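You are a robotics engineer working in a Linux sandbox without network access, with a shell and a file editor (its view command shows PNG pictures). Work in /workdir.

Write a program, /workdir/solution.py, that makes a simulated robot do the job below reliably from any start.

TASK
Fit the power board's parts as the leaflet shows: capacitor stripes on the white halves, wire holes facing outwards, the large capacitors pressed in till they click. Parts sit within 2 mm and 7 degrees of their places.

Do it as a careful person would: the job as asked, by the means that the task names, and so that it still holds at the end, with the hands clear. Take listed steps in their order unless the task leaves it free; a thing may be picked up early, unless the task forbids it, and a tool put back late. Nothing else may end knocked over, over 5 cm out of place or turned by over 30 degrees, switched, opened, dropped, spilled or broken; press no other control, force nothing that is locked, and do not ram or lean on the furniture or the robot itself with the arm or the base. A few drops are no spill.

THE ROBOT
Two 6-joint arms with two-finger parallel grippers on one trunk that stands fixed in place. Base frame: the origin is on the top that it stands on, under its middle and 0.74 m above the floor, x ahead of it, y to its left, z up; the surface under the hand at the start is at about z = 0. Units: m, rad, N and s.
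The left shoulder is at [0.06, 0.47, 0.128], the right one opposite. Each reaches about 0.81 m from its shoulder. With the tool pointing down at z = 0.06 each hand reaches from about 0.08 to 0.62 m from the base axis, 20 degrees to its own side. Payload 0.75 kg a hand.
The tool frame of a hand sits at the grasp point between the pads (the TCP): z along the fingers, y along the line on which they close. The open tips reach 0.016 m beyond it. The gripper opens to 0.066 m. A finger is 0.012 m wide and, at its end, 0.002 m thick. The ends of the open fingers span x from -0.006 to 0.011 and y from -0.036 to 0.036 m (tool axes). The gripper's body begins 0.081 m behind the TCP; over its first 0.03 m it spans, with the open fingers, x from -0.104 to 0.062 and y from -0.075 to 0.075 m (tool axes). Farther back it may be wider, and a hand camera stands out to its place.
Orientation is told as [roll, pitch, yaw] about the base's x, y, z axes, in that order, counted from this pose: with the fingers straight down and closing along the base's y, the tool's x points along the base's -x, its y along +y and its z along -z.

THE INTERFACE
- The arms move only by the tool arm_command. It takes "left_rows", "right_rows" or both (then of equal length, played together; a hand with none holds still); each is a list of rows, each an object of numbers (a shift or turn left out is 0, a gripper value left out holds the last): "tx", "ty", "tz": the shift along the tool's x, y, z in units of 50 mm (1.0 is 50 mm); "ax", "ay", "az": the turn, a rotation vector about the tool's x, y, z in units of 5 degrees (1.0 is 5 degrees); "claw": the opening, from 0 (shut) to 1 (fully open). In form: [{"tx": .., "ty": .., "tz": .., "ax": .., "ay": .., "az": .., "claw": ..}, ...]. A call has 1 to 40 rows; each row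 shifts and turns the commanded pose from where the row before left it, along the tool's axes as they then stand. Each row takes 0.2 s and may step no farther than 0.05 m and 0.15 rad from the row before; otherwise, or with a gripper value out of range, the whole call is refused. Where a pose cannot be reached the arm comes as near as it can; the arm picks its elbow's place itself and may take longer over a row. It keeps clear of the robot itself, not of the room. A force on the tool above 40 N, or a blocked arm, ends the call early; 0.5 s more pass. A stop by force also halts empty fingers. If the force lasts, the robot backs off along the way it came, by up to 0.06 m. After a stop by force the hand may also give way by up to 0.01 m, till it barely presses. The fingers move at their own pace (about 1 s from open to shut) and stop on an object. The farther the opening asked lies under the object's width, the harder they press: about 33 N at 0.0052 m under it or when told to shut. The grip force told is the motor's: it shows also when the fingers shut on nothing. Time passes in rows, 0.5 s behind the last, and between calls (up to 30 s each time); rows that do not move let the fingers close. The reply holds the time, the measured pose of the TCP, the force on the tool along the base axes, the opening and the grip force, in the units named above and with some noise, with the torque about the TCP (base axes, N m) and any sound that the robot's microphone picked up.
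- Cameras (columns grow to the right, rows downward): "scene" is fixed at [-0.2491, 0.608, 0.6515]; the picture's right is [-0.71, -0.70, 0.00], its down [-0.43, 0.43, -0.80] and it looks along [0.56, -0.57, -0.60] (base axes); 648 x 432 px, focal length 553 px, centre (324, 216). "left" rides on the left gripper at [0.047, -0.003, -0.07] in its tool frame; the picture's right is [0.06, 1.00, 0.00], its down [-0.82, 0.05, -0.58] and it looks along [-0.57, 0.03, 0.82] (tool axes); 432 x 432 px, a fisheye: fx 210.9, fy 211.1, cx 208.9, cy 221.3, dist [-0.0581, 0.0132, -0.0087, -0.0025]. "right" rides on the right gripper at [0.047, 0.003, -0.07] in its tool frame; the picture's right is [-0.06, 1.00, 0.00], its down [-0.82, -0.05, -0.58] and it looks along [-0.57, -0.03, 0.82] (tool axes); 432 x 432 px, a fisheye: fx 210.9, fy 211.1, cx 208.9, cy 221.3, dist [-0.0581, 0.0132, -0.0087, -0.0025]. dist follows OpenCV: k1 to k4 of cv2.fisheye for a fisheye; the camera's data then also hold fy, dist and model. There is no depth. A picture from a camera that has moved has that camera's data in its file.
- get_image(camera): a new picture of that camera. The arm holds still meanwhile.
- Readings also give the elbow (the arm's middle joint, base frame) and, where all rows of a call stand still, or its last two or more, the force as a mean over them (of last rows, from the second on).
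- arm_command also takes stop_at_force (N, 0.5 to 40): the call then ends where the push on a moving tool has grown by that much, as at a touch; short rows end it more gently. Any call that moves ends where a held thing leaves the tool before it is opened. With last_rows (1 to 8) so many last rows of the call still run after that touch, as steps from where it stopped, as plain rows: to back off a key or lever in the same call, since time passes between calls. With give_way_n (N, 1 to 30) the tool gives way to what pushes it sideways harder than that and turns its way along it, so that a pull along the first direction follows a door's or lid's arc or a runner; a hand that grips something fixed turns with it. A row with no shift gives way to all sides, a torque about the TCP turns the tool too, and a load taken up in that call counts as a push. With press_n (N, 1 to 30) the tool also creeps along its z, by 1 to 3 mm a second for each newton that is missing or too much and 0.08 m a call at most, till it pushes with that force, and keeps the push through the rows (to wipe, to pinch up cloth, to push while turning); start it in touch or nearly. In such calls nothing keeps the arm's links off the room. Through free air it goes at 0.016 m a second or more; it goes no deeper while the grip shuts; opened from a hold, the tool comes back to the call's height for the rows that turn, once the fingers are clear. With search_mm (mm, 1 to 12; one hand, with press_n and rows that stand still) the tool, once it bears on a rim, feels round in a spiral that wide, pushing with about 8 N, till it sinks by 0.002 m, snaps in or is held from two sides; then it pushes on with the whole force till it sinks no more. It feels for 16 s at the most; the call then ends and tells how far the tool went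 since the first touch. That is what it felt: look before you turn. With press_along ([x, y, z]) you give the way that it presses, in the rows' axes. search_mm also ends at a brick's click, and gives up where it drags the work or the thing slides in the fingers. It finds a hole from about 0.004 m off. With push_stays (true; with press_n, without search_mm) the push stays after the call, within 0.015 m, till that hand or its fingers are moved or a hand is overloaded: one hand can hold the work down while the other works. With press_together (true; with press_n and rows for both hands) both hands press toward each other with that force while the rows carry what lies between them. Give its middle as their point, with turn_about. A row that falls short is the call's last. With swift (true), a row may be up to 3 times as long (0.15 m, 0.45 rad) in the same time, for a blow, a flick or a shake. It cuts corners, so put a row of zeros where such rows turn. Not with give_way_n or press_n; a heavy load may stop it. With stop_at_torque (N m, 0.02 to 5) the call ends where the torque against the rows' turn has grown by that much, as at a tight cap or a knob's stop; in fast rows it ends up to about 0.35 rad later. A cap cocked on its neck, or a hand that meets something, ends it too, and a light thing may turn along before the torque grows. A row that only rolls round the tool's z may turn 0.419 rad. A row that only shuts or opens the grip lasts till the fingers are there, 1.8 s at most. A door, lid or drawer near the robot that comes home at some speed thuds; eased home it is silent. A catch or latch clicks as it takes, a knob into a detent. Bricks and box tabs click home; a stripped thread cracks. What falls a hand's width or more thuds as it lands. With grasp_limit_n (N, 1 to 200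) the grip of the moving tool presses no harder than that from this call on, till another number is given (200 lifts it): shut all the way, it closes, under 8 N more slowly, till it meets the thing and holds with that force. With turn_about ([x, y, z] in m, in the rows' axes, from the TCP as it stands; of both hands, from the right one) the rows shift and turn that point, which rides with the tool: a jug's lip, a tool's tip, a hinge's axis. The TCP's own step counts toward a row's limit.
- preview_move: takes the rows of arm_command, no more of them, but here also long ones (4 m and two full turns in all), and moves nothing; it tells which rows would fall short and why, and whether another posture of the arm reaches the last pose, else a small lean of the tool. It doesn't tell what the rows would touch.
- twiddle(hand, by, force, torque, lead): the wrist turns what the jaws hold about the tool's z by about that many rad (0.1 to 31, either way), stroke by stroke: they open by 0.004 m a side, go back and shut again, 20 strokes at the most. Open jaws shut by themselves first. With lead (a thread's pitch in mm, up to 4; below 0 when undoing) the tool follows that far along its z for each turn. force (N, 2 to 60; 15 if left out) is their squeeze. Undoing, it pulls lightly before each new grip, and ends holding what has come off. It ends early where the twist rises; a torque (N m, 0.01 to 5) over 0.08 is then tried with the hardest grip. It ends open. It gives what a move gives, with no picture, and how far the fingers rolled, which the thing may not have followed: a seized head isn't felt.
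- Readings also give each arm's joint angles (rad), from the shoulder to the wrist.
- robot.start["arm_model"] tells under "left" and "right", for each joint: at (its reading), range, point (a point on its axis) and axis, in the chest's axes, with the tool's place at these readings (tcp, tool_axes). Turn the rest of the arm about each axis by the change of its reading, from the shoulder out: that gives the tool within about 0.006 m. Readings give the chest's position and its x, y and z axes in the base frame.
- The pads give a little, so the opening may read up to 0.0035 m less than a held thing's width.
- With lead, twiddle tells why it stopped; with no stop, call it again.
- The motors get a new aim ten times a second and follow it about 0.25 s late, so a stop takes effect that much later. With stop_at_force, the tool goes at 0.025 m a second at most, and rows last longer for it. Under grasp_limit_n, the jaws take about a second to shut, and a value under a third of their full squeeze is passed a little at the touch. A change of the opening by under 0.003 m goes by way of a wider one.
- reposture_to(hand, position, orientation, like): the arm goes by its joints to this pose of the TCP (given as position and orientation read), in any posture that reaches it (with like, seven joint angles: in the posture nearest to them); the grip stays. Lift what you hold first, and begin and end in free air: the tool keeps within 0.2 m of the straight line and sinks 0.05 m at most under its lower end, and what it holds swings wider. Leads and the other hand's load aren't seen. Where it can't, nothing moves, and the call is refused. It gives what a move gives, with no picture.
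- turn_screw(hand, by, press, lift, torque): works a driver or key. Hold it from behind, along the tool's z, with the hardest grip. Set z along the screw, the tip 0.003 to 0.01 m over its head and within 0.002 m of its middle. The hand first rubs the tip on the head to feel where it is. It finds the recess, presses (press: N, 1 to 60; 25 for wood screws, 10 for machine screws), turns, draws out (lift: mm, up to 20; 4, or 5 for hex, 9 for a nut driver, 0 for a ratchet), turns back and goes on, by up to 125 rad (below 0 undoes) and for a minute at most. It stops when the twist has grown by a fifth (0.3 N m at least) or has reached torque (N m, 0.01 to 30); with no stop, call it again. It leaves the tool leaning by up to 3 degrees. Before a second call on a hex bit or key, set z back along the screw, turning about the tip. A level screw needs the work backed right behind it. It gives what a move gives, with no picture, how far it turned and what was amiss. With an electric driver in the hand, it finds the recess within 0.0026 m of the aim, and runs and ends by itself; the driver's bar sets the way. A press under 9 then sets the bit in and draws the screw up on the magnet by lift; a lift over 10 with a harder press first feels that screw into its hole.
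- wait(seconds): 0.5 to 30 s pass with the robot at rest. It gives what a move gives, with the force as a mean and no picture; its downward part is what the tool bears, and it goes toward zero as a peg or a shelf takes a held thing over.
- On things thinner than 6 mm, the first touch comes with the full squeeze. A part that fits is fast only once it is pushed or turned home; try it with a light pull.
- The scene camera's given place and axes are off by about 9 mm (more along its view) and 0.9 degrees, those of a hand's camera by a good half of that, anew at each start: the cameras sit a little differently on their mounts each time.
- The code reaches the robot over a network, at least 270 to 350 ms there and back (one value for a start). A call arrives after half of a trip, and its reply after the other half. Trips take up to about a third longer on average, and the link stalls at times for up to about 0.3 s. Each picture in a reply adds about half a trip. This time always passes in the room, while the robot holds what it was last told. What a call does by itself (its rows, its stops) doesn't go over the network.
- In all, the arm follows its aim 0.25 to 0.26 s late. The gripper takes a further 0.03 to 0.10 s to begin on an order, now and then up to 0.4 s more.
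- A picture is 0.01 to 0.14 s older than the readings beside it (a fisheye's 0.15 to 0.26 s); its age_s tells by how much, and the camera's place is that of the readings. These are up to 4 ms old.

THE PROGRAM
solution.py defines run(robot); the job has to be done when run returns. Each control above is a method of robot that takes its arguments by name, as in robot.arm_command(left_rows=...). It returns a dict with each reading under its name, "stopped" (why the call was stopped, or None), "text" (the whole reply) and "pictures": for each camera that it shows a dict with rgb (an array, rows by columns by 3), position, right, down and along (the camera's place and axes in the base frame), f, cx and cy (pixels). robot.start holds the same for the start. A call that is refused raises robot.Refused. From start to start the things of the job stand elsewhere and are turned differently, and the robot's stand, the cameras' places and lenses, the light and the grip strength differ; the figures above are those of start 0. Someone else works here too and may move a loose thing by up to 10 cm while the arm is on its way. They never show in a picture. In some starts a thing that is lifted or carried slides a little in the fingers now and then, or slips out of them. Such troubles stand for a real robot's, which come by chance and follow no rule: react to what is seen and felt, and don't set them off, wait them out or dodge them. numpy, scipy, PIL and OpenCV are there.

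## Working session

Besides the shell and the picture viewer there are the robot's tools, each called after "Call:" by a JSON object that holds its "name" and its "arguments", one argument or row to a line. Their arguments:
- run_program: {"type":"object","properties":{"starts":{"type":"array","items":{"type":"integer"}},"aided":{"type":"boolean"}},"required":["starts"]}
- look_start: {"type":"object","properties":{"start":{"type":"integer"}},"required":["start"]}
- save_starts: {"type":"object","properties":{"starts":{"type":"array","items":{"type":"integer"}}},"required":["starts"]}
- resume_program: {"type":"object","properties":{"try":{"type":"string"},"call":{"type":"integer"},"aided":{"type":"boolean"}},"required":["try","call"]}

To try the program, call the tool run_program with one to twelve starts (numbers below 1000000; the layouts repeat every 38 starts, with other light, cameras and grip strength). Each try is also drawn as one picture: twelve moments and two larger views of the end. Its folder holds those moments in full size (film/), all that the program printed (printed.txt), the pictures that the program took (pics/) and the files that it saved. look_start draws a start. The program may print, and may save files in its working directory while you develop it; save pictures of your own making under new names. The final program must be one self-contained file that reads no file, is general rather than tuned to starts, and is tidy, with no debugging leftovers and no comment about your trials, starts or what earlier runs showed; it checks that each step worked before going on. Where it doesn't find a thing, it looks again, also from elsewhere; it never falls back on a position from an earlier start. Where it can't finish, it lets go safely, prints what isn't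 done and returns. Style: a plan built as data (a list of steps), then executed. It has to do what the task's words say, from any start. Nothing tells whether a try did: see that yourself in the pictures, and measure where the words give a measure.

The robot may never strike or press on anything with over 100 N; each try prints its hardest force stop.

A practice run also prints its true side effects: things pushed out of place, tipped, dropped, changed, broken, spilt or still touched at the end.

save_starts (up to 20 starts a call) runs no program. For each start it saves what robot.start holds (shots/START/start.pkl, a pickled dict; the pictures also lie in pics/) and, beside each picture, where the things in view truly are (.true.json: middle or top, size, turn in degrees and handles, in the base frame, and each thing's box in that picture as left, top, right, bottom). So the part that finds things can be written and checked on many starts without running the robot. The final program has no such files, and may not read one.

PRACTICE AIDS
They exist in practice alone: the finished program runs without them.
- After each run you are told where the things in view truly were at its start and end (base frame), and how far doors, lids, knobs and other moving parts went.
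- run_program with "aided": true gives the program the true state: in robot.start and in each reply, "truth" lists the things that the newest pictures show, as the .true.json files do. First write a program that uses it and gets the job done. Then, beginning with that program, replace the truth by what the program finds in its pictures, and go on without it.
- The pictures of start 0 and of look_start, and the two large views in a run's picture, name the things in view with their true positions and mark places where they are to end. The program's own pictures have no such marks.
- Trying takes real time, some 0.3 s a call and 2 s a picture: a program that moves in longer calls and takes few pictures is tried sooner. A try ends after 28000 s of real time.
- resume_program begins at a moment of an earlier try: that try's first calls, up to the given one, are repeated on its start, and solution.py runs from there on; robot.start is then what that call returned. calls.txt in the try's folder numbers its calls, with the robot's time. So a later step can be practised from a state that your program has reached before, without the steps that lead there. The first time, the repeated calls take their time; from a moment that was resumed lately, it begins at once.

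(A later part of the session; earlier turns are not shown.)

Call:
{"name": "run_program", "arguments": {
  "starts": [42,49,53,57]
}}

```text
start 42: the program ran to its end; ended at 3630 s after 1608 calls; force stops 6, the hardest at 47 N; side effects: none; picture: runs/030_start42/film.png
truly, at the start (base frame, m): buzzer middle [0.46, 0.012, 0.01], turned 163.0 degrees; film capacitor middle [0.24, 0.324, 0.019], turned 78.0 degrees; screw terminal middle [0.422, -0.026, 0.006], turned -170.0 degrees; screw terminal middle [0.0, 0.168, 0.006], turned -65.0 degrees; choke middle [0.39, 0.117, 0.014], turned -165.0 degrees; small capacitor middle [0.139, -0.144, 0.008], turned 64.0 degrees; small capacitor middle [0.483, 0.223, 0.008], turned -125.0 degrees; power relay middle [0.43, -0.136, 0.016], turned 53.0 degrees; power relay middle [0.125, 0.122, 0.016], turned 1.0 degrees; power relay middle [0.244, 0.424, 0.016], turned -107.0 degrees; transformer middle [0.338, 0.425, 0.017], turned 74.0 degrees; heat sink middle [0.274, -0.236, 0.028], turned 6.0 degrees; large capacitor middle [0.462, 0.387, 0.013], turned 36.0 degrees; large capacitor middle [0.37, 0.33, 0.03], turned 26.0 degrees; clock module middle [0.409, -0.411, 0.017], turned -90.0 degrees; control knob middle [0.351, -0.387, 0.022], turned -90.0 degrees
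truly, at the end (base frame, m): buzzer middle [0.275, -0.104, 0.026], turned 88.0 degrees; film capacitor middle [0.261, 0.05, 0.029], turned 91.0 degrees; screw terminal middle [0.223, 0.016, 0.028], turned -90.0 degrees; screw terminal middle [0.223, 0.058, 0.028], turned -90.0 degrees; choke middle [0.271, 0.004, 0.03], turned -90.0 degrees; small capacitor middle [0.275, -0.07, 0.032], turned 180.0 degrees; small capacitor middle [0.275, -0.034, 0.032], turned -5.0 degrees; power relay middle [0.233, -0.096, 0.032], turned -90.0 degrees; power relay middle [0.233, -0.06, 0.032], turned -90.0 degrees; power relay middle [0.233, -0.024, 0.032], turned -89.0 degrees; transformer middle [0.307, 0.048, 0.033], turned -90.0 degrees; heat sink middle [0.152, 0.03, 0.034], turned -87.0 degrees; large capacitor middle [0.315, -0.006, 0.039], turned -90.0 degrees; large capacitor middle [0.315, -0.048, 0.039], turned -90.0 degrees; spacer middle [0.293, -0.364, 0.025], turned -90.0 degrees; spacer middle [0.235, -0.364, 0.025], turned -90.0 degrees
fit the power relay at (38, -42) mm of the board: the left arm was stopped: stopped in row 9 (left hand): the held thing left the tool; the commanded pose is now the measured one
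fit the heat sink at (72, 42) mm of the board: the heat sink sticks in its block
fit the heat sink at (72, 42) mm of the board: the right arm fell short of its aim
fit the heat sink at (72, 42) mm of the board: the right arm was stopped: stopped in row 17 (right hand): the held thing left the tool; the commanded pose is now the measured one
fit the heat sink at (72, 42) mm of the board: no heat sink was found
fit the heat sink at (72, 42) mm of the board: no heat sink was found
fit the heat sink at (72, 42) mm of the board: no heat sink was found
fit the heat sink at (72, 42) mm of the board: no heat sink was found
fit the heat sink at (72, 42) mm of the board: the left arm fell short of its aim
make sure of the heat sink at (72, 42) mm of the board: no heat sink was found
Not done: the heat sink at (72, 42) mm of the board
LATE

start 49: the program ran to its end; ended at 2055 s after 878 calls; force stops 0; side effects: none; picture: runs/030_start49/film.png
truly, at the start (base frame, m): buzzer middle [0.471, -0.155, 0.01], turned -135.0 degrees; film capacitor middle [0.43, 0.099, 0.006], turned -98.0 degrees; screw terminal middle [0.451, 0.133, 0.006], turned -9.0 degrees; screw terminal middle [0.132, 0.075, 0.006], turned 150.0 degrees; choke middle [0.156, 0.344, 0.014], turned -156.0 degrees; small capacitor middle [0.144, -0.094, 0.008], turned 172.0 degrees; small capacitor middle [0.336, 0.4, 0.008], turned -4.0 degrees; power relay middle [0.115, -0.129, 0.016], turned 20.0 degrees; power relay middle [0.451, -0.082, 0.016], turned 74.0 degrees; power relay middle [0.398, 0.05, 0.016], turned 175.0 degrees; transformer middle [0.482, 0.342, 0.019], turned -120.0 degrees; heat sink middle [0.365, -0.268, 0.007], turned 0.0 degrees; large capacitor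 middle [0.193, 0.178, 0.013], turned -86.0 degrees; large capacitor middle [0.33, 0.18, 0.029], turned -170.0 degrees; power board holder middle [0.275, -0.02, 0.014], turned -90.0 degrees; narrow parts block middle [0.325, -0.215, 0.006], turned -90.0 degrees
truly, at the end (base frame, m): buzzer middle [0.275, -0.104, 0.026], turned -90.0 degrees; film capacitor middle [0.261, 0.05, 0.029], turned 90.0 degrees; screw terminal middle [0.223, 0.058, 0.028], turned -91.0 degrees; screw terminal middle [0.223, 0.016, 0.028], turned -91.0 degrees; choke middle [0.271, 0.004, 0.03], turned -91.0 degrees; small capacitor middle [0.275, -0.07, 0.032], turned -178.0 degrees; small capacitor middle [0.275, -0.034, 0.032], turned -1.0 degrees; power relay middle [0.233, -0.096, 0.032], turned -90.0 degrees; power relay middle [0.233, -0.06, 0.032], turned -90.0 degrees; power relay middle [0.233, -0.024, 0.032], turned -90.0 degrees; transformer middle [0.307, 0.048, 0.033], turned -90.0 degrees; heat sink middle [0.317, -0.094, 0.038], turned -90.0 degrees; large capacitor middle [0.315, -0.048, 0.039], turned -90.0 degrees; large capacitor middle [0.315, -0.006, 0.04], turned -90.0 degrees; spacer middle [0.293, -0.363, 0.025], turned -90.0 degrees; spacer middle [0.235, -0.363, 0.025], turned -90.0 degrees
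All parts are fitted.

start 53: the program ran to its end; ended at 2909 s after 1199 calls; force stops 0; side effects: none; picture: runs/030_start53/film.png
truly, at the start (base frame, m): buzzer middle [0.453, -0.043, 0.01], turned 173.0 degrees; film capacitor middle [0.407, 0.084, 0.006], turned -26.0 degrees; screw terminal middle [0.101, -0.04, 0.006], turned -26.0 degrees; screw terminal middle [0.207, 0.414, 0.006], turned -117.0 degrees; choke middle [0.25, 0.13, 0.014], turned -51.0 degrees; small capacitor middle [0.159, -0.103, 0.008], turned 30.0 degrees; small capacitor middle [0.418, 0.25, 0.022], turned -36.0 degrees; power relay middle [0.402, -0.147, 0.016], turned -132.0 degrees; power relay middle [0.078, 0.336, 0.016], turned 35.0 degrees; power relay middle [0.446, 0.039, 0.016], turned 65.0 degrees; transformer middle [0.389, -0.021, 0.017], turned -81.0 degrees; heat sink middle [0.14, -0.184, 0.007], turned 154.0 degrees; large capacitor middle [0.13, 0.264, 0.013], turned -53.0 degrees; large capacitor middle [0.57, 0.268, 0.013], turned -125.0 degrees; clock module middle [0.409, -0.411, 0.017], turned -90.0 degrees; control knob middle [0.351, -0.387, 0.022], turned -90.0 degrees
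truly, at the end (base frame, m): buzzer middle [0.275, -0.104, 0.026], turned -91.0 degrees; film capacitor middle [0.261, 0.05, 0.029], turned 90.0 degrees; screw terminal middle [0.223, 0.016, 0.028], turned -91.0 degrees; screw terminal middle [0.223, 0.058, 0.028], turned -90.0 degrees; choke middle [0.271, 0.004, 0.03], turned 91.0 degrees; small capacitor middle [0.275, -0.034, 0.032], turned -2.0 degrees; small capacitor middle [0.275, -0.07, 0.032], turned 179.0 degrees; power relay middle [0.233, -0.096, 0.032], turned -90.0 degrees; power relay middle [0.233, -0.024, 0.032], turned -90.0 degrees; power relay middle [0.233, -0.06, 0.032], turned -90.0 degrees; transformer middle [0.307, 0.048, 0.033], turned -90.0 degrees; heat sink middle [0.317, -0.094, 0.038], turned -90.0 degrees; large capacitor middle [0.315, -0.006, 0.04], turned -90.0 degrees; large capacitor middle [0.315, -0.049, 0.04], turned -90.0 degrees; spacer middle [0.293, -0.363, 0.025], turned -90.0 degrees; spacer middle [0.235, -0.363, 0.025], turned -90.0 degrees
fit the screw terminal at (-38, -52) mm of the board: the left arm was stopped: stopped in row 8 (left hand): the held thing left the tool; the commanded pose is now the measured one
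fit the small capacitor at (48, 0) mm of the board: the small capacitor does not show where it was
fit the power relay at (2, -42) mm of the board: the left arm was stopped: stopped in row 34 (left hand): the held thing left the tool; the commanded pose is now the measured one
fit the large capacitor at (-16, 40) mm of the board: the right arm was stopped: stopped in row 11 (right hand): the held thing left the tool; the commanded pose is now the measured one
All parts are fitted.

start 57: the program ran to its end; ended at 1993 s after 910 calls; force stops 0; side effects: none; picture: runs/030_start57/film.png
truly, at the start (base frame, m): buzzer middle [0.344, -0.239, 0.017], turned -66.0 degrees; film capacitor middle [0.137, 0.338, 0.006], turned -123.0 degrees; screw terminal middle [0.081, 0.099, 0.006], turned 170.0 degrees; screw terminal middle [0.261, 0.331, 0.006], turned -151.0 degrees; choke middle [0.338, 0.371, 0.014], turned 21.0 degrees; small capacitor middle [0.457, -0.138, 0.008], turned 62.0 degrees; small capacitor middle [0.447, 0.0, 0.008], turned -104.0 degrees; power relay middle [0.435, -0.241, 0.016], turned -38.0 degrees; power relay middle [0.389, -0.041, 0.016], turned 179.0 degrees; power relay middle [0.105, 0.026, 0.016], turned 145.0 degrees; transformer middle [0.205, 0.158, 0.02], turned -54.0 degrees; heat sink middle [0.133, -0.134, 0.007], turned 28.0 degrees; large capacitor middle [0.237, 0.267, 0.03], turned 42.0 degrees; large capacitor middle [0.503, 0.266, 0.013], turned -7.0 degrees; power board holder middle [0.275, -0.07, 0.014], turned -90.0 degrees; wide parts block middle [0.343, 0.19, 0.006], turned -91.0 degrees
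truly, at the end (base frame, m): buzzer middle [0.275, -0.154, 0.026], turned 90.0 degrees; film capacitor middle [0.261, 0.0, 0.029], turned 90.0 degrees; screw terminal middle [0.223, -0.034, 0.028], turned -90.0 degrees; screw terminal middle [0.223, 0.008, 0.028], turned -90.0 degrees; choke middle [0.271, -0.046, 0.03], turned -92.0 degrees; small capacitor middle [0.275, -0.12, 0.032], turned -180.0 degrees; small capacitor middle [0.275, -0.084, 0.032], turned 0.0 degrees; power relay middle [0.233, -0.146, 0.032], turned -91.0 degrees; power relay middle [0.233, -0.11, 0.032], turned -90.0 degrees; power relay middle [0.233, -0.074, 0.032], turned -90.0 degrees; transformer middle [0.307, -0.002, 0.033], turned -90.0 degrees; heat sink middle [0.317, -0.144, 0.038], turned -90.0 degrees; large capacitor middle [0.315, -0.098, 0.039], turned -90.0 degrees; large capacitor middle [0.315, -0.056, 0.039], turned -90.0 degrees; spacer middle [0.235, -0.365, 0.025], turned -90.0 degrees; thumb nut middle [0.293, -0.365, 0.021], turned -90.0 degrees
All parts are fitted.
```

```bash
cd /workdir; awk '/== fit the heat sink/{f=1} f' runs/030_start42/trace.txt | cut -c1-220 | head -190
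```

```text
1562  == fit the heat sink at (72, 42) mm of the board cpu 164
1573  examined heat sink 0.29 -> heat sink [ 277. -237.   30.] t0 foot 5.3 0.53 None
1573  support 22 steady [ 445. -191.   12.] t56 cpu 0.9
1573  rocking r(0,90,h10) way 95 [-38, 38] cpu 1.1
1582  spot 0.47 [-1.  1.  1.] [-0.4  0.5  0. ]
1588  closed r(0,90,h10) width 13.0/12.6
1588  support 22 steady [ 445. -191.   12.] t56 cpu 1.3
1598  touch [ 445.5 -191.3   15.8] F [-5.2, 8.9, 5.0]
1600  bear 20 [-33.3 122.4  16.9] [233.  133.4  -6.6] F32
1602  bear 22.0 [-133.5  120.3   -1.4] [281.2 -16.5   5.7] F32
1606  tip -38 False at -21 z2.9 w -0.3 0.8 2.7 7.0 F 32 14 18 21 M1.45
1609  support 42 cpu 0.5
1611  bear 19.45499824306992 [ 128.6 -103.8  -20.1] [290.7 -21.   10.4] F31
1617  STOPPED right stopped in row 2 (right hand): the force on the tool passed its limit at 40 N (the readings are from after the stop); the commanded pose is now the measured one
1617  STOPPED left stopped in row 2 (right hand): the force on the tool passed its limit at 40 N (the readings are from after the stop); the commanded pose is now the measured one
1617  STOPPED right stopped in row 2 (right hand): the force on the tool passed its limit at 40 N (the readings are from after the stop); the commanded pose is now the measured one
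1617  tip 38 True at 14 z5.9 w 0.2 0.0 0.2 0.0 1.0 0.5 F 31 27 24 24 29 6 M1.26
1625  free False 0.39/0.62 block [None, None] opening 13.5 12.7
1625  support 22 cpu 1.0
1627  bear 22.0 [-124.3  118.6  -14.9] [280.4 -19.2  10.4] F20
1634  STOPPED right stopped in row 2 (right hand): the force on the tool passed its limit at 42 N (the readings are from after the stop); the commanded pose is now the measured one
1634  STOPPED left stopped in row 2 (right hand): the force on the tool passed its limit at 42 N (the readings are from after the stop); the commanded pose is now the measured one
1635  STOPPED right stopped in row 2 (right hand): the force on the tool passed its limit at 42 N (the readings are from after the stop); the commanded pose is now the measured one
1636  tip -38 True at -21 z5.7 w 0.5 0.0 -0.3 -0.3 -0.3 -0.6 -0.8 -0.8 F 20 10 14 20 25 9 2 3 M0.79
1643  free False 0.09/0.85 block [None, None] opening 12.2 11.9
1643  support 42 cpu 0.6
1645  bear 19.494583114083675 [ 126.9 -104.8  -19.5] [291.3 -22.9  11.1] F21
1648  STOPPED right stopped in row 1 (right hand): the force on the tool passed its limit at 40 N (the readings are from after the stop); the commanded pose is now the measured one
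1648  STOPPED left stopped in row 1 (right hand): the force on the tool passed its limit at 40 N (the readings are from after the stop); the commanded pose is now the measured one
1650  STOPPED right stopped in row 1 (right hand): the force on the tool passed its limit at 40 N (the readings are from after the stop); the commanded pose is now the measured one
1651  tip 38 True at -5 z0.4 w -1.1 -1.1 -1.1 -1.1 -1.1 -1.1 F 21 31 31 -3 7 15 M1.07
1658  free False 0.10/0.61 block [None, None] opening 11.9 11.9
1659  bear 22.0 [ 130. -119.   -2.] [289.3 -24.9   6.7] F28
1660  STOPPED right stopped in row 1 (right hand): the force on the tool passed its limit at 40 N (the readings are from after the stop); the commanded pose is now the measured one
1660  STOPPED left stopped in row 1 (right hand): the force on the tool passed its limit at 40 N (the readings are from after the stop); the commanded pose is now the measured one
1662  STOPPED right stopped in row 1 (right hand): the force on the tool passed its limit at 40 N (the readings are from after the stop); the commanded pose is now the measured one
1663  tip 0 True at 1 z-0.1 w -1.1 -1.4 -1.4 -1.4 F 28 9 -2 1 M0.77
1669  free False 0.19/0.79 block [None, None] opening 11.6 11.6
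1674  TROUBLE the heat sink sticks in its block ['fit', 'advance', 'take', 'pull_out']
1748  surveyed 15 blocks 2 cpu 224
1785  examined heat sink 0.27 -> heat sink [ 275. -241.   31.] t0 foot 5.7 0.43 None
1785  support 23 cpu 1.0
1785  support 23 cpu 1.1
1785  support 23 cpu 0.9
1785  support 23 cpu 0.8
1785  support 23 cpu 1.1
1785  support 23 cpu 1.2
1785  support 23 cpu 1.1
1785  support 23 cpu 1.1
1785  rocking r(0,90,h10) way 87 [-38, 46] cpu 8.3
1802  spot 0.48 [-0.  0.  0.] [-0.1  0.1  0.9]
1808  closed r(0,90,h10) width 13.0/12.6
1808  support 22 cpu 1.1
1810  bear 22.0 [-124.6  129.8   -1. ] [290.5 -19.5   6.2] F28
1816  STOPPED right stopped in row 2 (right hand): the force on the tool passed its limit at 47 N (the readings are from after the stop); the commanded pose is now the measured one
1816  STOPPED left stopped in row 2 (right hand): the force on the tool passed its limit at 47 N (the readings are from after the stop); the commanded pose is now the measured one
1817  STOPPED right stopped in row 2 (right hand): the force on the tool passed its limit at 47 N (the readings are from after the stop); the commanded pose is now the measured one
1818  tip -38 True at -27 z6.7 w 0.0 0.0 0.2 0.2 -0.3 -0.3 0.0 F 28 11 29 30 -5 -4 13 M0.83
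1825  free False 0.29/0.71 block [None, None] opening 13.0 12.7
1825  support 42 cpu 0.8
1827  bear 16.512626097153284 [ 112.4 -113.6  -26.9] [303.3 -21.7  12.5] F20
1840  tip 46 True at 42 z21.7 w 0.0 0.0 0.0 0.0 0.0 1.0 1.3 -0.3 -0.6 0.0 0.0 F 20 26 20 26 22 22 39 3 3 7 14 M1.41
1847  free False 0.18/0.81 block [None, None] opening 13.0 12.4
1847  support 22 cpu 1.1
1850  bear 11.0 [-104.3  107.3  -38. ] [273.3 -11.2  38.1] F-5
1862  tip -38 True at -36 z13.4 w -0.6 -0.6 -0.6 -0.6 -0.8 -0.6 -0.6 -0.3 -0.6 -0.6 -0.6 F -5 4 -2 -3 -4 -5 -5 -4 0 -3 1 M0.54
1869  free False 0.30/0.63 block [None, None] opening 12.4 12.4
1869  support 42 cpu 0.8
1871  bear 12.492810221591503 [ 111.9 -105.3  -35.3] [336.1 -14.   31.1] F-4
1886  tip 46 True at 42 z21.9 w -0.6 -0.3 -0.3 -0.6 -0.6 -0.6 -0.3 0.0 -0.3 -0.3 0.0 0.0 F -4 4 4 -2 -4 -2 -2 3 12 4 4 12 M0.70
1893  free False 0.37/0.66 block [None, None] opening 13.0 12.4
1894  bear 11.0 [-103.5  107.2  -38.1] [273.2 -11.3  36.9] F-5
1901  tip 0 True at 1 z8.2 w -0.8 -0.3 -0.6 -0.6 -0.6 -0.6 -0.6 F -5 4 8 -4 3 -4 -4 M0.47
1908  free False 0.39/0.66 block [None, None] opening 12.4 12.4
1914  TROUBLE the right arm fell short of its aim ['release', 'let_go', 'move', 'follow']
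1972  surveyed 18 blocks 2 cpu 294
2009  examined heat sink 0.24 -> heat sink [ 270. -262.   30.] t0 foot 5.4 0.40 None
2009  rocking r(0,0,h10) way 0 [22, 0] cpu 0.2
2017  spot 0.56 [-0.  0. -0.] [ 0.5 -0.2 -0.2]
2023  closed r(0,0,h10) width 35.1/34.8
2023  support 188 cpu 0.0
2025  bear 22.0 [ -0.9 179.8  -0.7] [313.4 -39.4   6.1] F23
2027  tip 22 False at 14 z4.3 w 0.0 1.1 4.3 F 23 23 31 M1.83
2027  support 188 cpu 0.0
2029  STOPPED right stopped in row 3 (right hand): the force on the tool passed its limit at 40 N (the readings are from after the stop); the commanded pose is now the measured one
2029  STOPPED left stopped in row 3 (right hand): the force on the tool passed its limit at 40 N (the readings are from after the stop); the commanded pose is now the measured one
2030  STOPPED right stopped in row 3 (right hand): the force on the tool passed its limit at 40 N (the readings are from after the stop); the commanded pose is now the measured one
2031  tip 22 True at 12 z3.9 w 3.8 3.5 3.8 F 1 4 15 M1.18
2038  free False 0.25/0.64 block [None, None] opening 38.9 38.6
2040  bear 22.0 [-10.3 176.4 -17.8] [310.2 -42.9  10.1] F28
2042  tip 0 True at 0 z-1.1 w 3.8 0.8 0.0 F 28 20 18 M1.49
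2046  free True 0.41/0.40 block [None, None] opening 35.1 34.8
2053  STOPPED right stopped in row 17 (right hand): the held thing left the tool; the commanded pose is now the measured one
2053  STOPPED left stopped in row 17 (right hand): the held thing left the tool; the commanded pose is now the measured one
2054  STOPPED right stopped in row 17 (right hand): the held thing left the tool; the commanded pose is now the measured one
2055  TROUBLE the right arm was stopped: stopped in row 17 (right hand): the held thing left the tool; the commanded pose is now the measured one ['travel', 'go', 'follow', 'send']
2061   SEARCH heat sink [ 0.142 -0.024  0.024]
2123  examined large capacitor 0.47 -> large capacitor [471. 384.  12.] t90 foot -0.3 0.61 None
2134  examined large capacitor 0.24 -> None None
2147  examined heat sink 0.06 -> None None
2159  examined heat sink 0.06 -> None None
2172  examined buzzer 0.10 -> None None
2172  SEARCH heat sink [ 0.274 -0.28   0.013]
2216  examined heat sink 0.11 -> None None
2280  surveyed 16 blocks 2 cpu 456
2317  examined heat sink 0.17 -> None None
2329  examined heat sink 0.15 -> None None
2342  examined large capacitor 0.49 -> large capacitor [471. 384.  12.] t90 foot -0.6 0.59 None
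2342  TROUBLE no heat sink was found ['fit', 'advance', 'locate']
2414  surveyed 17 blocks 2 cpu 524
2451  examined heat sink 0.29 -> None None
2464  examined heat sink 0.20 -> None None
2481  examined heat sink 0.19 -> None None
2494  examined large capacitor 0.40 -> large capacitor [471. 384.  12.] t90 foot -0.2 0.62 None
2494  TROUBLE no heat sink was found ['fit', 'advance', 'locate']
2567  surveyed 17 blocks 2 cpu 593
2604  examined heat sink 0.19 -> None None
2615  examined heat sink 0.18 -> None None
2626  examined heat sink 0.16 -> large capacitor [156.  30.  12.] t91 foot -0.2 0.22 None
2642  examined large capacitor 0.48 -> large capacitor [471. 384.  12.] t90 foot -0.3 0.64 None
2642  TROUBLE no heat sink was found ['fit', 'advance', 'locate']
2720  surveyed 15 blocks 2 cpu 657
2755  examined heat sink 0.22 -> None None
2770  examined heat sink 0.15 -> large capacitor [151.  28.  14.] t90 foot 1.1 0.22 None
2786  examined large capacitor 0.51 -> large capacitor [471. 384.  12.] t91 foot -0.1 0.64 None
2786  TROUBLE no heat sink was found ['fit', 'advance', 'locate']
2856  surveyed 19 blocks 2 cpu 740
2894  examined heat sink 0.26 -> None None
2907  TROUBLE the left arm fell short of its aim ['look_at', 'travel', 'go', 'follow']
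2911  == fit the large capacitor at (-16, 40) mm of the board cpu 744
2920  examined large capacitor 0.41 -> large capacitor [471. 384.  12.] t90 foot -0.3 0.63 None
2920  route l(90,0,h5) r(0,90,h15) 4.1 cpu 1.4
2930  spot 0.66 [ 2. -3. -0.] [-0.1 -0.9  1.8]
2936  closed l(90,0,h5) width 23.8/24.8
2938  route l(90,0,h5) r(0,90,h15) 3.4 cpu 0.5
2943  slide 0.2 share 0.60
2951  spot 0.49 [-0.  3. -1.] [ 0.8 -1.3 -4. ]
2958  closed r(0,90,h15) width 23.5/24.8
2961  route r(0,0,h15) 0.0 cpu 0.0
2989  held 0.67 2748 rival 2536 [ 0. -0.  2.] [-1.1  0.2  1.8] sway [ 0.2 -1.3 -0.2]
2989  route r(0,0,h17) 0.0 cpu 0.0
2989  insert tilt 0
3008   board q 0.63 [0.08 0.21 0.11]
3008   slide 0.3 share 0.58
3020   bear 9 [ 0.6 -0.3  0.1] [-1.2 -1.4  0.9] F14
3020   peck aim [0. 0.] hover [ 0.7 -0.3  0.2] [-1.1 -1.3  0.8] end [ 0.6 -0.3  0.1] [-1.2 -1.4  0.9] F14
3032   bear 9 [-0.2 -0.6 -0.3] [2.3 0.4 0.2] F15
3032   peck aim [0. 0.] hover [ 0.4  0.4 -0.2] [-1.5  1.4  9.9] end [-0.2 -0.6 -0.3] [2.3 0.4 0.2] F15
3044   bear 9 [-0.5 -0.2  0.1] [ 0.  -0.3  0.6] F16
3044   peck aim [0. 0.] hover [-0.   0.6  0. ] [-1.4  0.8 10.2] end [-0.5 -0.2  0.1] [ 0.  -0.3  0.6] F16
3046  route r(0,0,h17) 0.0 cpu 0.0
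3071  held 0.66 2453 rival 2297 [-1. -5. 11.] [ 0.2 -0.2  0.6] sway [ 0.2 -1.4 -0. ]
3071  route r(5,180,h18) 0.0 cpu 0.0
3071  insert tilt 5
3090   board q 0.58 [ 0.04 -0.19  0.02]
3090   slide 0.0 share 0.58
3102   HEARD snap
3102   bear 9 [-0.8 -0.1  0.1] [ 0.6 -0.2 -4.5] F7
3102   peck aim [0. 0.] hover [-0.4  0.2 -0. ] [-0.  -0.2  2. ] end [-0.8 -0.1  0.1] [ 0.6 -0.2 -4.5] F7
3104   bear 10 [-0.9  0.1  0.2] [ 0.6 -0.3  1. ] F16
3117  seat large capacitor 2 0.47 [-0.2  0.6  0.2] [-0.1  0.2  0.6] 
3117  == fit the large capacitor at (26, 40) mm of the board cpu 759
3124  examined large capacitor 0.43 -> large capacitor [377. 329.  33.] t1 foot 7.5 0.54 None
3124  rocking l(15,60,h20) way -6 [-46, 46] cpu 0.5
3137  spot 0.53 [0. 0. 0.] [-0.4  0.3  1. ]
3142  closed l(15,60,h20) width 23.5/24.8
3142  support 163 cpu 0.0
3144  bear 22.0 [  -6.  -165.6   -0.6] [-330.6   54.7   15.6] F22
3149  tip -46 False at -28 z-4.1 w 0.0 0.3 1.1 3.2 5.7 F 22 7 6 6 5 M1.20
3149  support 85 cpu 0.0
3151  bear 16.312409567564465 [   1.5 -163.6  -39.9] [-335.8   31.8   11.8] F28
3163  tip 46 True at 45 z-0.2 w 3.8 0.0 0.3 0.8 0.5 0.5 0.3 0.0 0.0 0.5 0.0 F 28 12 13 15 16 19 21 12 7 6 7 M0.72
3168  free True 0.89/0.80 block [None, None] opening 23.5 23.5
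3203  held 0.57 2119  [-0. -1. -3.] [ 5.4 -0.3 -8. ] sway [-0.5  4.2 -1. ]
3203  route l(17,180,h10) r(135,90,h5) l(15,30,h25) 8.1 cpu 0.7
3212  slide 2.8 share 0.46
3233  held 0.62 2349  [ 1. -3.  0.] [1.2 0.1 1.3] sway [-0.4  1.4  0.8]
3233  route l(20,180,h10) r(135,90,h5) l(15,90,h25) 8.3 cpu 0.6
3243  slide 0.0 share 0.69
3252  spot 0.54 [-1.  1. -0.] [ 1.4 -3.4  2.6]
3260  closed r(135,90,h5) width 23.5/24.8
3263  route r(135,0,h5) l(15,0,h25) 5.3 cpu 0.5
3270  slide 1.7 share 0.61
3276  spot 0.53 [ 1. -1.  1.] [-0.6  5.3  5.7]
3282  closed l(15,0,h25) width 23.5/24.8
3285  route l(15,180,h25) 0.0 cpu 0.0
3316  held 0.62 2362  [-0. -1.  0.] [-0.2  0.  -0.5] sway [-0.9  1.6 -0.2]
3316  route l(15,180,h25) 0.0 cpu 0.0
3316  insert tilt 15
3328   board q 0.59 [0.08 0.11 0.2 ]
```

View /workdir/runs/030_start42/film.png

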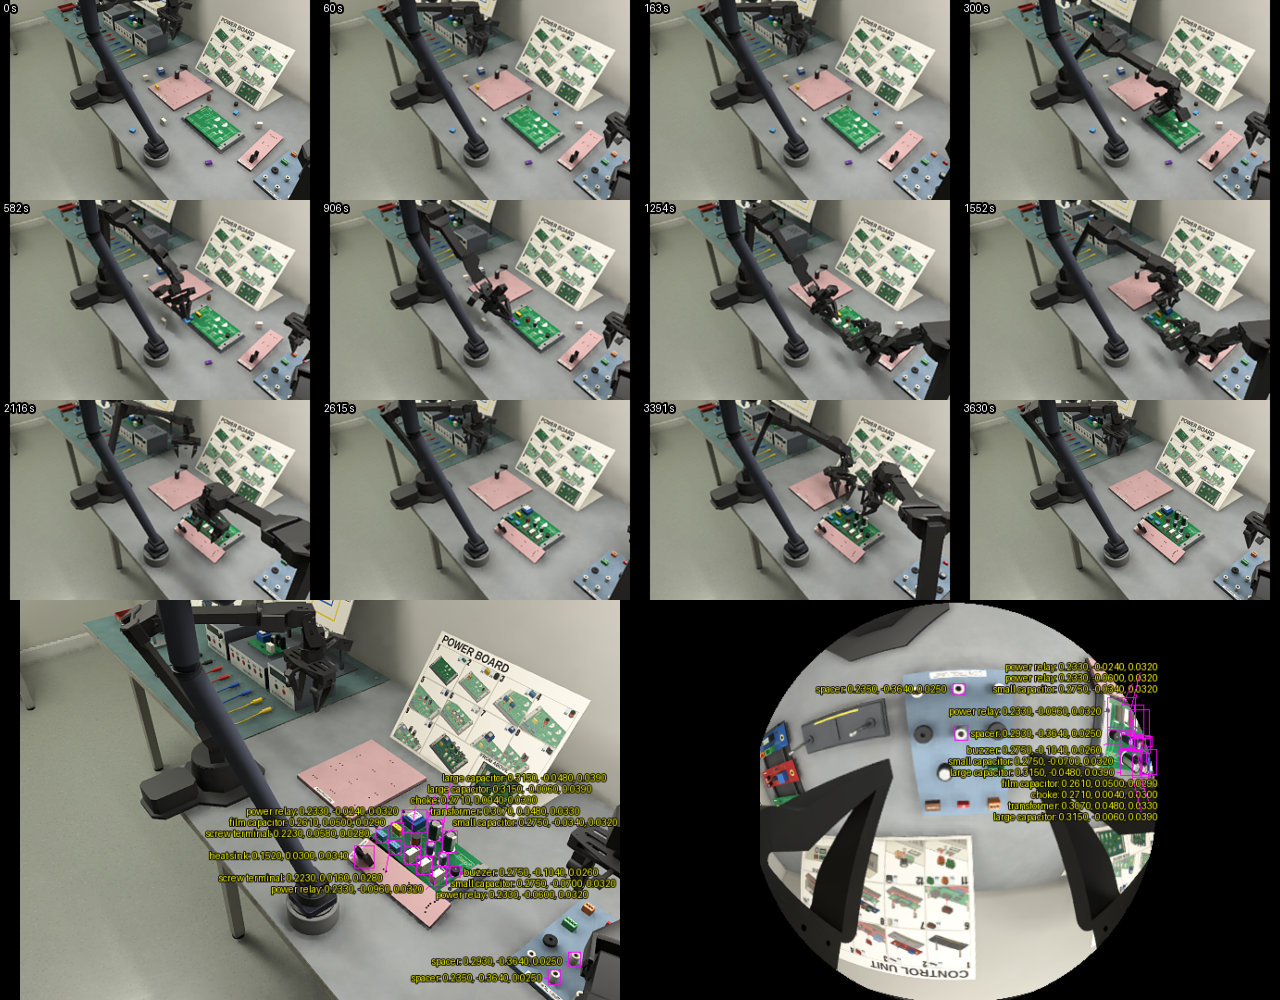

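```bash
cd /workdir; for d in runs/030_*; do echo $d $(stat -c '%y' $d/trace.txt $d/pics/000_scene.png $d/film.png 2>/dev/null | cut -c12-19) $(ls $d/pics/*.png | wc -l) $(tail -1 $d/trace.txt); done; for d in runs/029_*; do echo $d $(stat -c '%y' $d/trace.txt $d/film.png 2>/dev/null | cut -c12-19) $(ls $d/pics/*.png 2>/dev/null| wc -l) $(tail -1 $d/trace.txt); done; df -h /workdir | tail -1
```

```text
runs/030_start42 22:22:17 00:00:00 00:00:00 515 3630 end cpu 881
runs/030_start49 21:31:44 00:00:00 00:00:00 244 2055 end cpu 184
runs/030_start53 21:48:54 00:00:00 00:00:00 321 2909 end cpu 279
runs/030_start57 21:32:25 00:00:00 00:00:00 254 1993 end cpu 195
runs/029_start0 19:57:02 00:00:00 535 3620 end cpu 1110
runs/029_start1 19:35:23 00:00:00 333 2844 end cpu 326
runs/029_start14 19:20:51 00:00:00 288 2336 end cpu 274
runs/029_start2 19:24:05 00:00:00 310 2502 end cpu 243
runs/029_start24 19:13:32 00:00:00 235 2058 end cpu 199
runs/029_start27 19:17:06 00:00:00 261 2107 end cpu 296
runs/029_start29 19:19:04 00:00:00 272 2235 end cpu 289
runs/029_start30 19:26:22 00:00:00 288 2483 end cpu 268
runs/029_start36 19:31:48 00:00:00 297 2735 end cpu 352
runs/029_start4 19:55:19 00:00:00 337 2654 end cpu 523
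runs/029_start6 19:36:26 00:00:00 346 2909 end cpu 279
runs/029_start9 19:08:42 00:00:00 227 1836 end cpu 188
/dev/vda        252G  6.0G   76G   8% /
```

```bash
cd /workdir; for r in runs/028_start35 runs/028_start4 runs/029_start4; do echo "#### $r"; awk '/== (sink|fit the heat sink)/{f=1} f' $r/trace.txt | grep -v STOPPED | cut -c1-170 | head -34; done; grep -h " free " runs/029_*/trace.txt runs/030_*/trace.txt | cut -c1-100
```

```text
#### runs/028_start35
 182  == sink cpu 122
 220  examined heat sink 0.38 -> heat sink [ 394. -189.   30.] t0 foot 5.7 0.48 true [ 405. -184.   28.] t0
 220  rocking r(15,0,h18) way -30 [-46, 38] cpu 0.3
 234  spot 0.51 [-1.  1. -0.] [ 0.5 -0.5  0.7]
 240  closed r(15,0,h18) width 34.1/34.8
 240  support 87 False cpu 0.0
 243  tip -46 None at -6 z1.2 w 0.0 0.4 F 22 10 M0.42
 247  TROUBLE the right arm does not reach far enough ['take', 'pull_out', 'tip', 'move']
 262  examined heat sink 0.48 -> heat sink [ 391. -190.   32.] t2 foot 6.3 0.45 true [ 401. -185.   29.] t4
 262  rocking r(0,90,h18) way -120 [30, -46] cpu 0.2
 272  spot 0.52 [-1. -1. -0.] [-0.1 -0.4 -0.2]
 278  closed r(0,90,h18) width 12.3/12.6
 278  support 25 steady [ 184. -155.   12.] t15 cpu 1.7
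 294  touch [ 184.6 -154.9   16.8] F [-0.5, 4.5, 0.7]
 302  tip 30 True at 29 z-0.2 w 0.0 0.3 0.6 0.3 0.0 F 23 6 8 7 8 M0.63
 306  free True 0.67 block [None, None] opening 12.3 12.3
 346  held 0.51 2407  [ 0. 16. -0.] [ -0.6   0.8 -12.6] sway [ 1.8 -3.7  2.9]
 346  route r(16,90,h9) 0.0 cpu 0.3
 346  insert tilt 16
 360   board q 0.77 [-0.08  0.52 -0.05]
 360   slide 4.5 share 0.57
 362  route r(16,90,h9) 0.0 cpu 0.0
 391  held 0.55 2658 rival 2378 [-1.  1.  0.] [-0.6 -0.1  5.5] sway [1.  0.9 0.9]
 391  route r(17,90,h14) 0.0 cpu 0.0
 391  insert tilt 17
 404   board q 0.77 [0.01 0.03 0.07]
 404   slide 0.2 share 0.58
 416   peck aim [ 0. -0.] hover [ 0.1 -0.4  0.2] [0.3 0.2 1.5] end [-0.4 -0.5  0.5] [-0.4 -1.3 -4.8] F4
 418   bear 7 [-0.4 -0.5  0.5] [-0.5 -1.3  0.8] F11
 434  seat heat sink 2 0.47 [-0.3  0.3  0.7] [-0.6 -0.4 -0.2] true [1.4 1. ] z+0.2 yaw 1 tilt 0
 434  == back cpu 146
 438  end cpu 146
#### runs/028_start4
 273  == sink cpu 101
 281  examined heat sink 0.43 -> heat sink [ 276. -236.   31.] t0 foot 5.9 0.51 true [ 274. -236.   28.] t0
 281  rocking r(15,90,h18) way 95 [-38, 46] cpu 0.2
 291  spot 0.49 [-2. -0.  1.] [ 0.2 -0.6  0.2]
 297  closed r(15,90,h18) width 13.0/12.6
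 297  support 21 False cpu 1.6
 300  bear 22.0 [ 128.5 -112.6   19.5] [141.8  61.1   7.2] F21
 306  tip -38 True at -35 z2.5 w 0.0 0.0 0.0 0.0 0.0 -0.3 F 21 20 16 24 31 27 M0.78
 313  free False 0.26 block [(25, 34), (32, 34)] opening 12.7 12.5
 313  support 42 False cpu 1.0
 315  bear 12.928189726967602 [113.4 -90.6 -16.5] [166.4  66.4  14.1] F20
 326  tip 46 None at 17 z-8.0 w -0.5 -0.5 -0.5 -0.5 -0.5 -0.3 0.3 -0.3 -13.0 -13.0 F 20 22 24 20 15 16 20 29 5 8 M0.90
 330  TROUBLE the right arm was stopped: stopped in row 1 (right hand): the held thing left the tool; the commanded pose is now the measured one ['tip', 'move', 'follow',
 344  examined heat sink 0.51 -> heat sink [ 272. -254.   31.] t0 foot 5.9 0.44 true [ 270. -253.   28.] t0
 344  rocking r(0,0,h18) way -177 [-46, 46] cpu 0.3
 356  spot 0.52 [-0. -0.  1.] [0.1 0.1 0.2]
 365  closed r(0,0,h18) width 34.6/34.8
 365  support 136 False cpu 0.0
 366  bear 22.0 [-179.9   -5.6    0. ] [156.2  34.3  11.3] F14
 369  tip -46 False at -15 z-4.3 w 0.2 1.8 5.2 F 14 7 15 M1.64
 369  support 28 steady [ 448. -193.   12.] t56 cpu 0.2
 378  touch [ 448.1 -191.3   13. ] F [-5.2, 6.0, 2.2]
 380  bear 20 [-33.5 124.4  16.5] [ 86.  208.  -18.1] F22
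 382  bear 22.0 [166.8   6.2   5.4] [155.3  36.8  10.8] F31
 390  tip 46 None at 26 z6.0 w 1.3 0.2 0.2 0.2 0.5 1.0 1.0 1.3 F 31 2 -0 5 13 20 10 9 M1.40
 398  TROUBLE the right arm was stopped: stopped in row 3 (right hand): the held thing left the tool; the commanded pose is now the measured one ['let_go', 'move', 'follo
 407  TROUBLE IN RECOVERY the left arm fell short of its aim
 413  examined heat sink 0.44 -> heat sink [ 252. -265.   30.] t0 foot 5.7 0.47 true [ 250. -265.   28.] t0
 413  rocking r(0,90,h18) way 92 [46, -30] cpu 0.2
 424  spot 0.51 [-0. -0. -0.] [-0.3 -0.   0.6]
 430  closed r(0,90,h18) width 12.5/12.6
 430  support 68 False cpu 0.0
 432  bear 22.0 [-129.2  125.1   -2.3] [172.3  31.1   8.2] F10
 438  tip 46 None at 29 z9.5 w 0.2 0.8 0.8 0.8 0.0 0.2 F 10 12 25 32 12 6 M1.08
#### runs/029_start4
1285  == fit the heat sink at (72, 42) mm of the board cpu 146
1296  examined heat sink 0.44 -> heat sink [ 277. -236.   31.] t0 foot 6.1 0.50 true [ 274. -236.   28.] t0
1296  support 23 steady [ 445. -191.   12.] t56 cpu 1.5
1296  rocking r(0,90,h18) way 95 [-38, 38] cpu 1.8
1307  spot 0.47 [-1. -0. -0.] [-0.3 -0.4  0.1]
1313  closed r(0,90,h18) width 12.7/12.6
1313  support 22 steady [ 445. -191.   12.] t56 cpu 1.5
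1333  touch [ 444.9 -191.6   15.8] F [1.6, 0.1, 5.4]
1335  bear 20 [-33.8 124.6  16.3] [228.5 132.5 -12.8] F28
1336  bear 22.0 [-133.5  120.3   -3.9] [288.9 -19.5   6.6] F8
1344  tip -38 None at -27 z0.1 w 0.0 0.0 0.0 0.0 -0.2 -0.5 -0.2 F 8 7 19 14 5 3 14 M1.01
1352  TROUBLE the right arm was stopped: stopped in row 2 (right hand): the force on the tool passed its limit at 46 N (the readings are from after the stop); the command
1367  examined heat sink 0.50 -> heat sink [ 271. -263.   31.] t1 foot 5.7 0.54 true [ 269. -263.   28.] t0
1367  support 1 steady [ 407. -194.   12.] t50 cpu 1.4
1367  rocking r(15,90,h18) way 97 [-30, 38] cpu 1.8
1379  spot 0.48 [-0.  0. -0.] [-0.3 -0.2  0.5]
1384  closed r(15,90,h18) width 12.7/12.6
1384  support 1 steady [ 407. -194.   12.] t50 cpu 1.6
1396  touch [ 405.9 -192.6    9.6] F [-6.7, 12.1, 0.8]
1397  bear 20 [ -4.9 135.   17.8] [233.7  91.1 -18.5] F23
1399  bear 22.0 [ 128.6 -111.9   18.7] [313.9 -48.    6.3] F18
1404  tip -30 True at -27 z0.8 w 0.3 0.3 0.3 0.3 0.3 F 18 3 15 13 32 M0.72
1408  free True 0.53 block [None, None] opening 13.0 12.5
1433  TROUBLE the right arm fell short of its aim ['take', 'pull_out', 'inspect', 'follow']
1444  route r(15,90,h17) 0.0 cpu 0.2
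1468  TROUBLE the right arm was stopped: stopped in row 12 (right hand): the held thing left the tool; the commanded pose is now the measured one ['advance', 'inspect', '
1478   SEARCH heat sink [ 0.158 -0.006  0.025]
1535  examined heat sink 0.39 -> heat sink [106.  -8.  24.] t2 foot -0.8 0.41 true [103.  -8.  28.] t0
1535  route r(0,0,h14) 0.0 cpu 1.8
1548  spot 0.49 [-2.  0.  0.] [1.6 1.5 4.7]
1554  closed r(0,0,h14) width 34.6/34.8
1556  route r(0,180,h14) 0.0 cpu 0.0
1582  TROUBLE the right arm was stopped: stopped in row 10 (right hand): the held thing left the tool; the commanded pose is now the measured one ['advance', 'inspect', '
1592   SEARCH heat sink [0.158 0.005 0.02 ]
1773  free True 0.96 block [(6, 0), (6, 0)] opening 11.2 11.2
3235  free True 0.73 block [(6, 0), (6, 0)] opening 23.5 23.2
3352  free True 0.76 block [(6, 0), (6, 0)] opening 23.5 23.5
1986  free True 0.97 block [(6, 0), (6, 0)] opening 28.1 28.5
 857  free True 0.96 block [(6, 0), (6, 0)] opening 11.2 11.2
1213  free True 0.91 block [(6, 0), (6, 0)] opening 14.4 14.5
1664  free True 0.87 block [(6, 0), (6, 0)] opening 11.8 11.8
 736  free True 0.77 block [(6, 0), (6, 0)] opening 18.0 18.3
1299  free True 0.90 block [(6, 0), (6, 0)] opening 36.7 36.6
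 474  free True 0.83 block [(6, 0), (6, 0)] opening 11.2 11.2
1359  free True 0.88 block [(6, 0), (6, 0)] opening 34.2 34.6
 424  free True 0.83 block [(6, 0), (6, 0)] opening 15.8 16.6
2255  free True 0.65 block [(6, 0), (6, 0)] opening 23.5 23.5
2407  free True 0.91 block [(6, 0), (6, 0)] opening 24.1 23.8
 239  free True 0.98 block [(6, 0), (6, 0)] opening 9.6 9.9
1408  free True 0.53 block [None, None] opening 13.0 12.5
2015  free True 0.74 block [(6, 0), (6, 0)] opening 23.7 23.4
 238  free True 0.65 block [(6, 0), (6, 0)] opening 10.5 9.9
 342  free True 0.89 block [(6, 0), (6, 0)] opening 16.4 16.6
1619  free True 0.94 block [(6, 0), (6, 0)] opening 14.5 14.7
2589  free True 0.45 block [(6, 0), (6, 0)] opening 23.5 23.5
1196  free True 0.90 block [(6, 0), (6, 0)] opening 12.0 12.0
1718  free True 0.78 block [(6, 0), (6, 0)] opening 23.4 23.4
 243  free True 0.95/0.22 block [None, None] opening 9.7 10.0
1625  free False 0.39/0.62 block [None, None] opening 13.5 12.7
1643  free False 0.09/0.85 block [None, None] opening 12.2 11.9
1658  free False 0.10/0.61 block [None, None] opening 11.9 11.9
1669  free False 0.19/0.79 block [None, None] opening 11.6 11.6
1825  free False 0.29/0.71 block [None, None] opening 13.0 12.7
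1847  free False 0.18/0.81 block [None, None] opening 13.0 12.4
1869  free False 0.30/0.63 block [None, None] opening 12.4 12.4
1893  free False 0.37/0.66 block [None, None] opening 13.0 12.4
1908  free False 0.39/0.66 block [None, None] opening 12.4 12.4
2038  free False 0.25/0.64 block [None, None] opening 38.9 38.6
2046  free True 0.41/0.40 block [None, None] opening 35.1 34.8
3168  free True 0.89/0.80 block [None, None] opening 23.5 23.5
1736  free True 0.93/-0.01 block [None, None] opening 23.5 23.5
1111  free True 0.88/0.09 block [None, None] opening 14.4 14.4
 345  free False 0.33/0.96 block [None, None] opening 17.8 17.0
 378  free True 0.92/0.10 block [None, None] opening 16.6 16.6
1783  free True 0.94/0.40 block [None, None] opening 24.1 24.1
```

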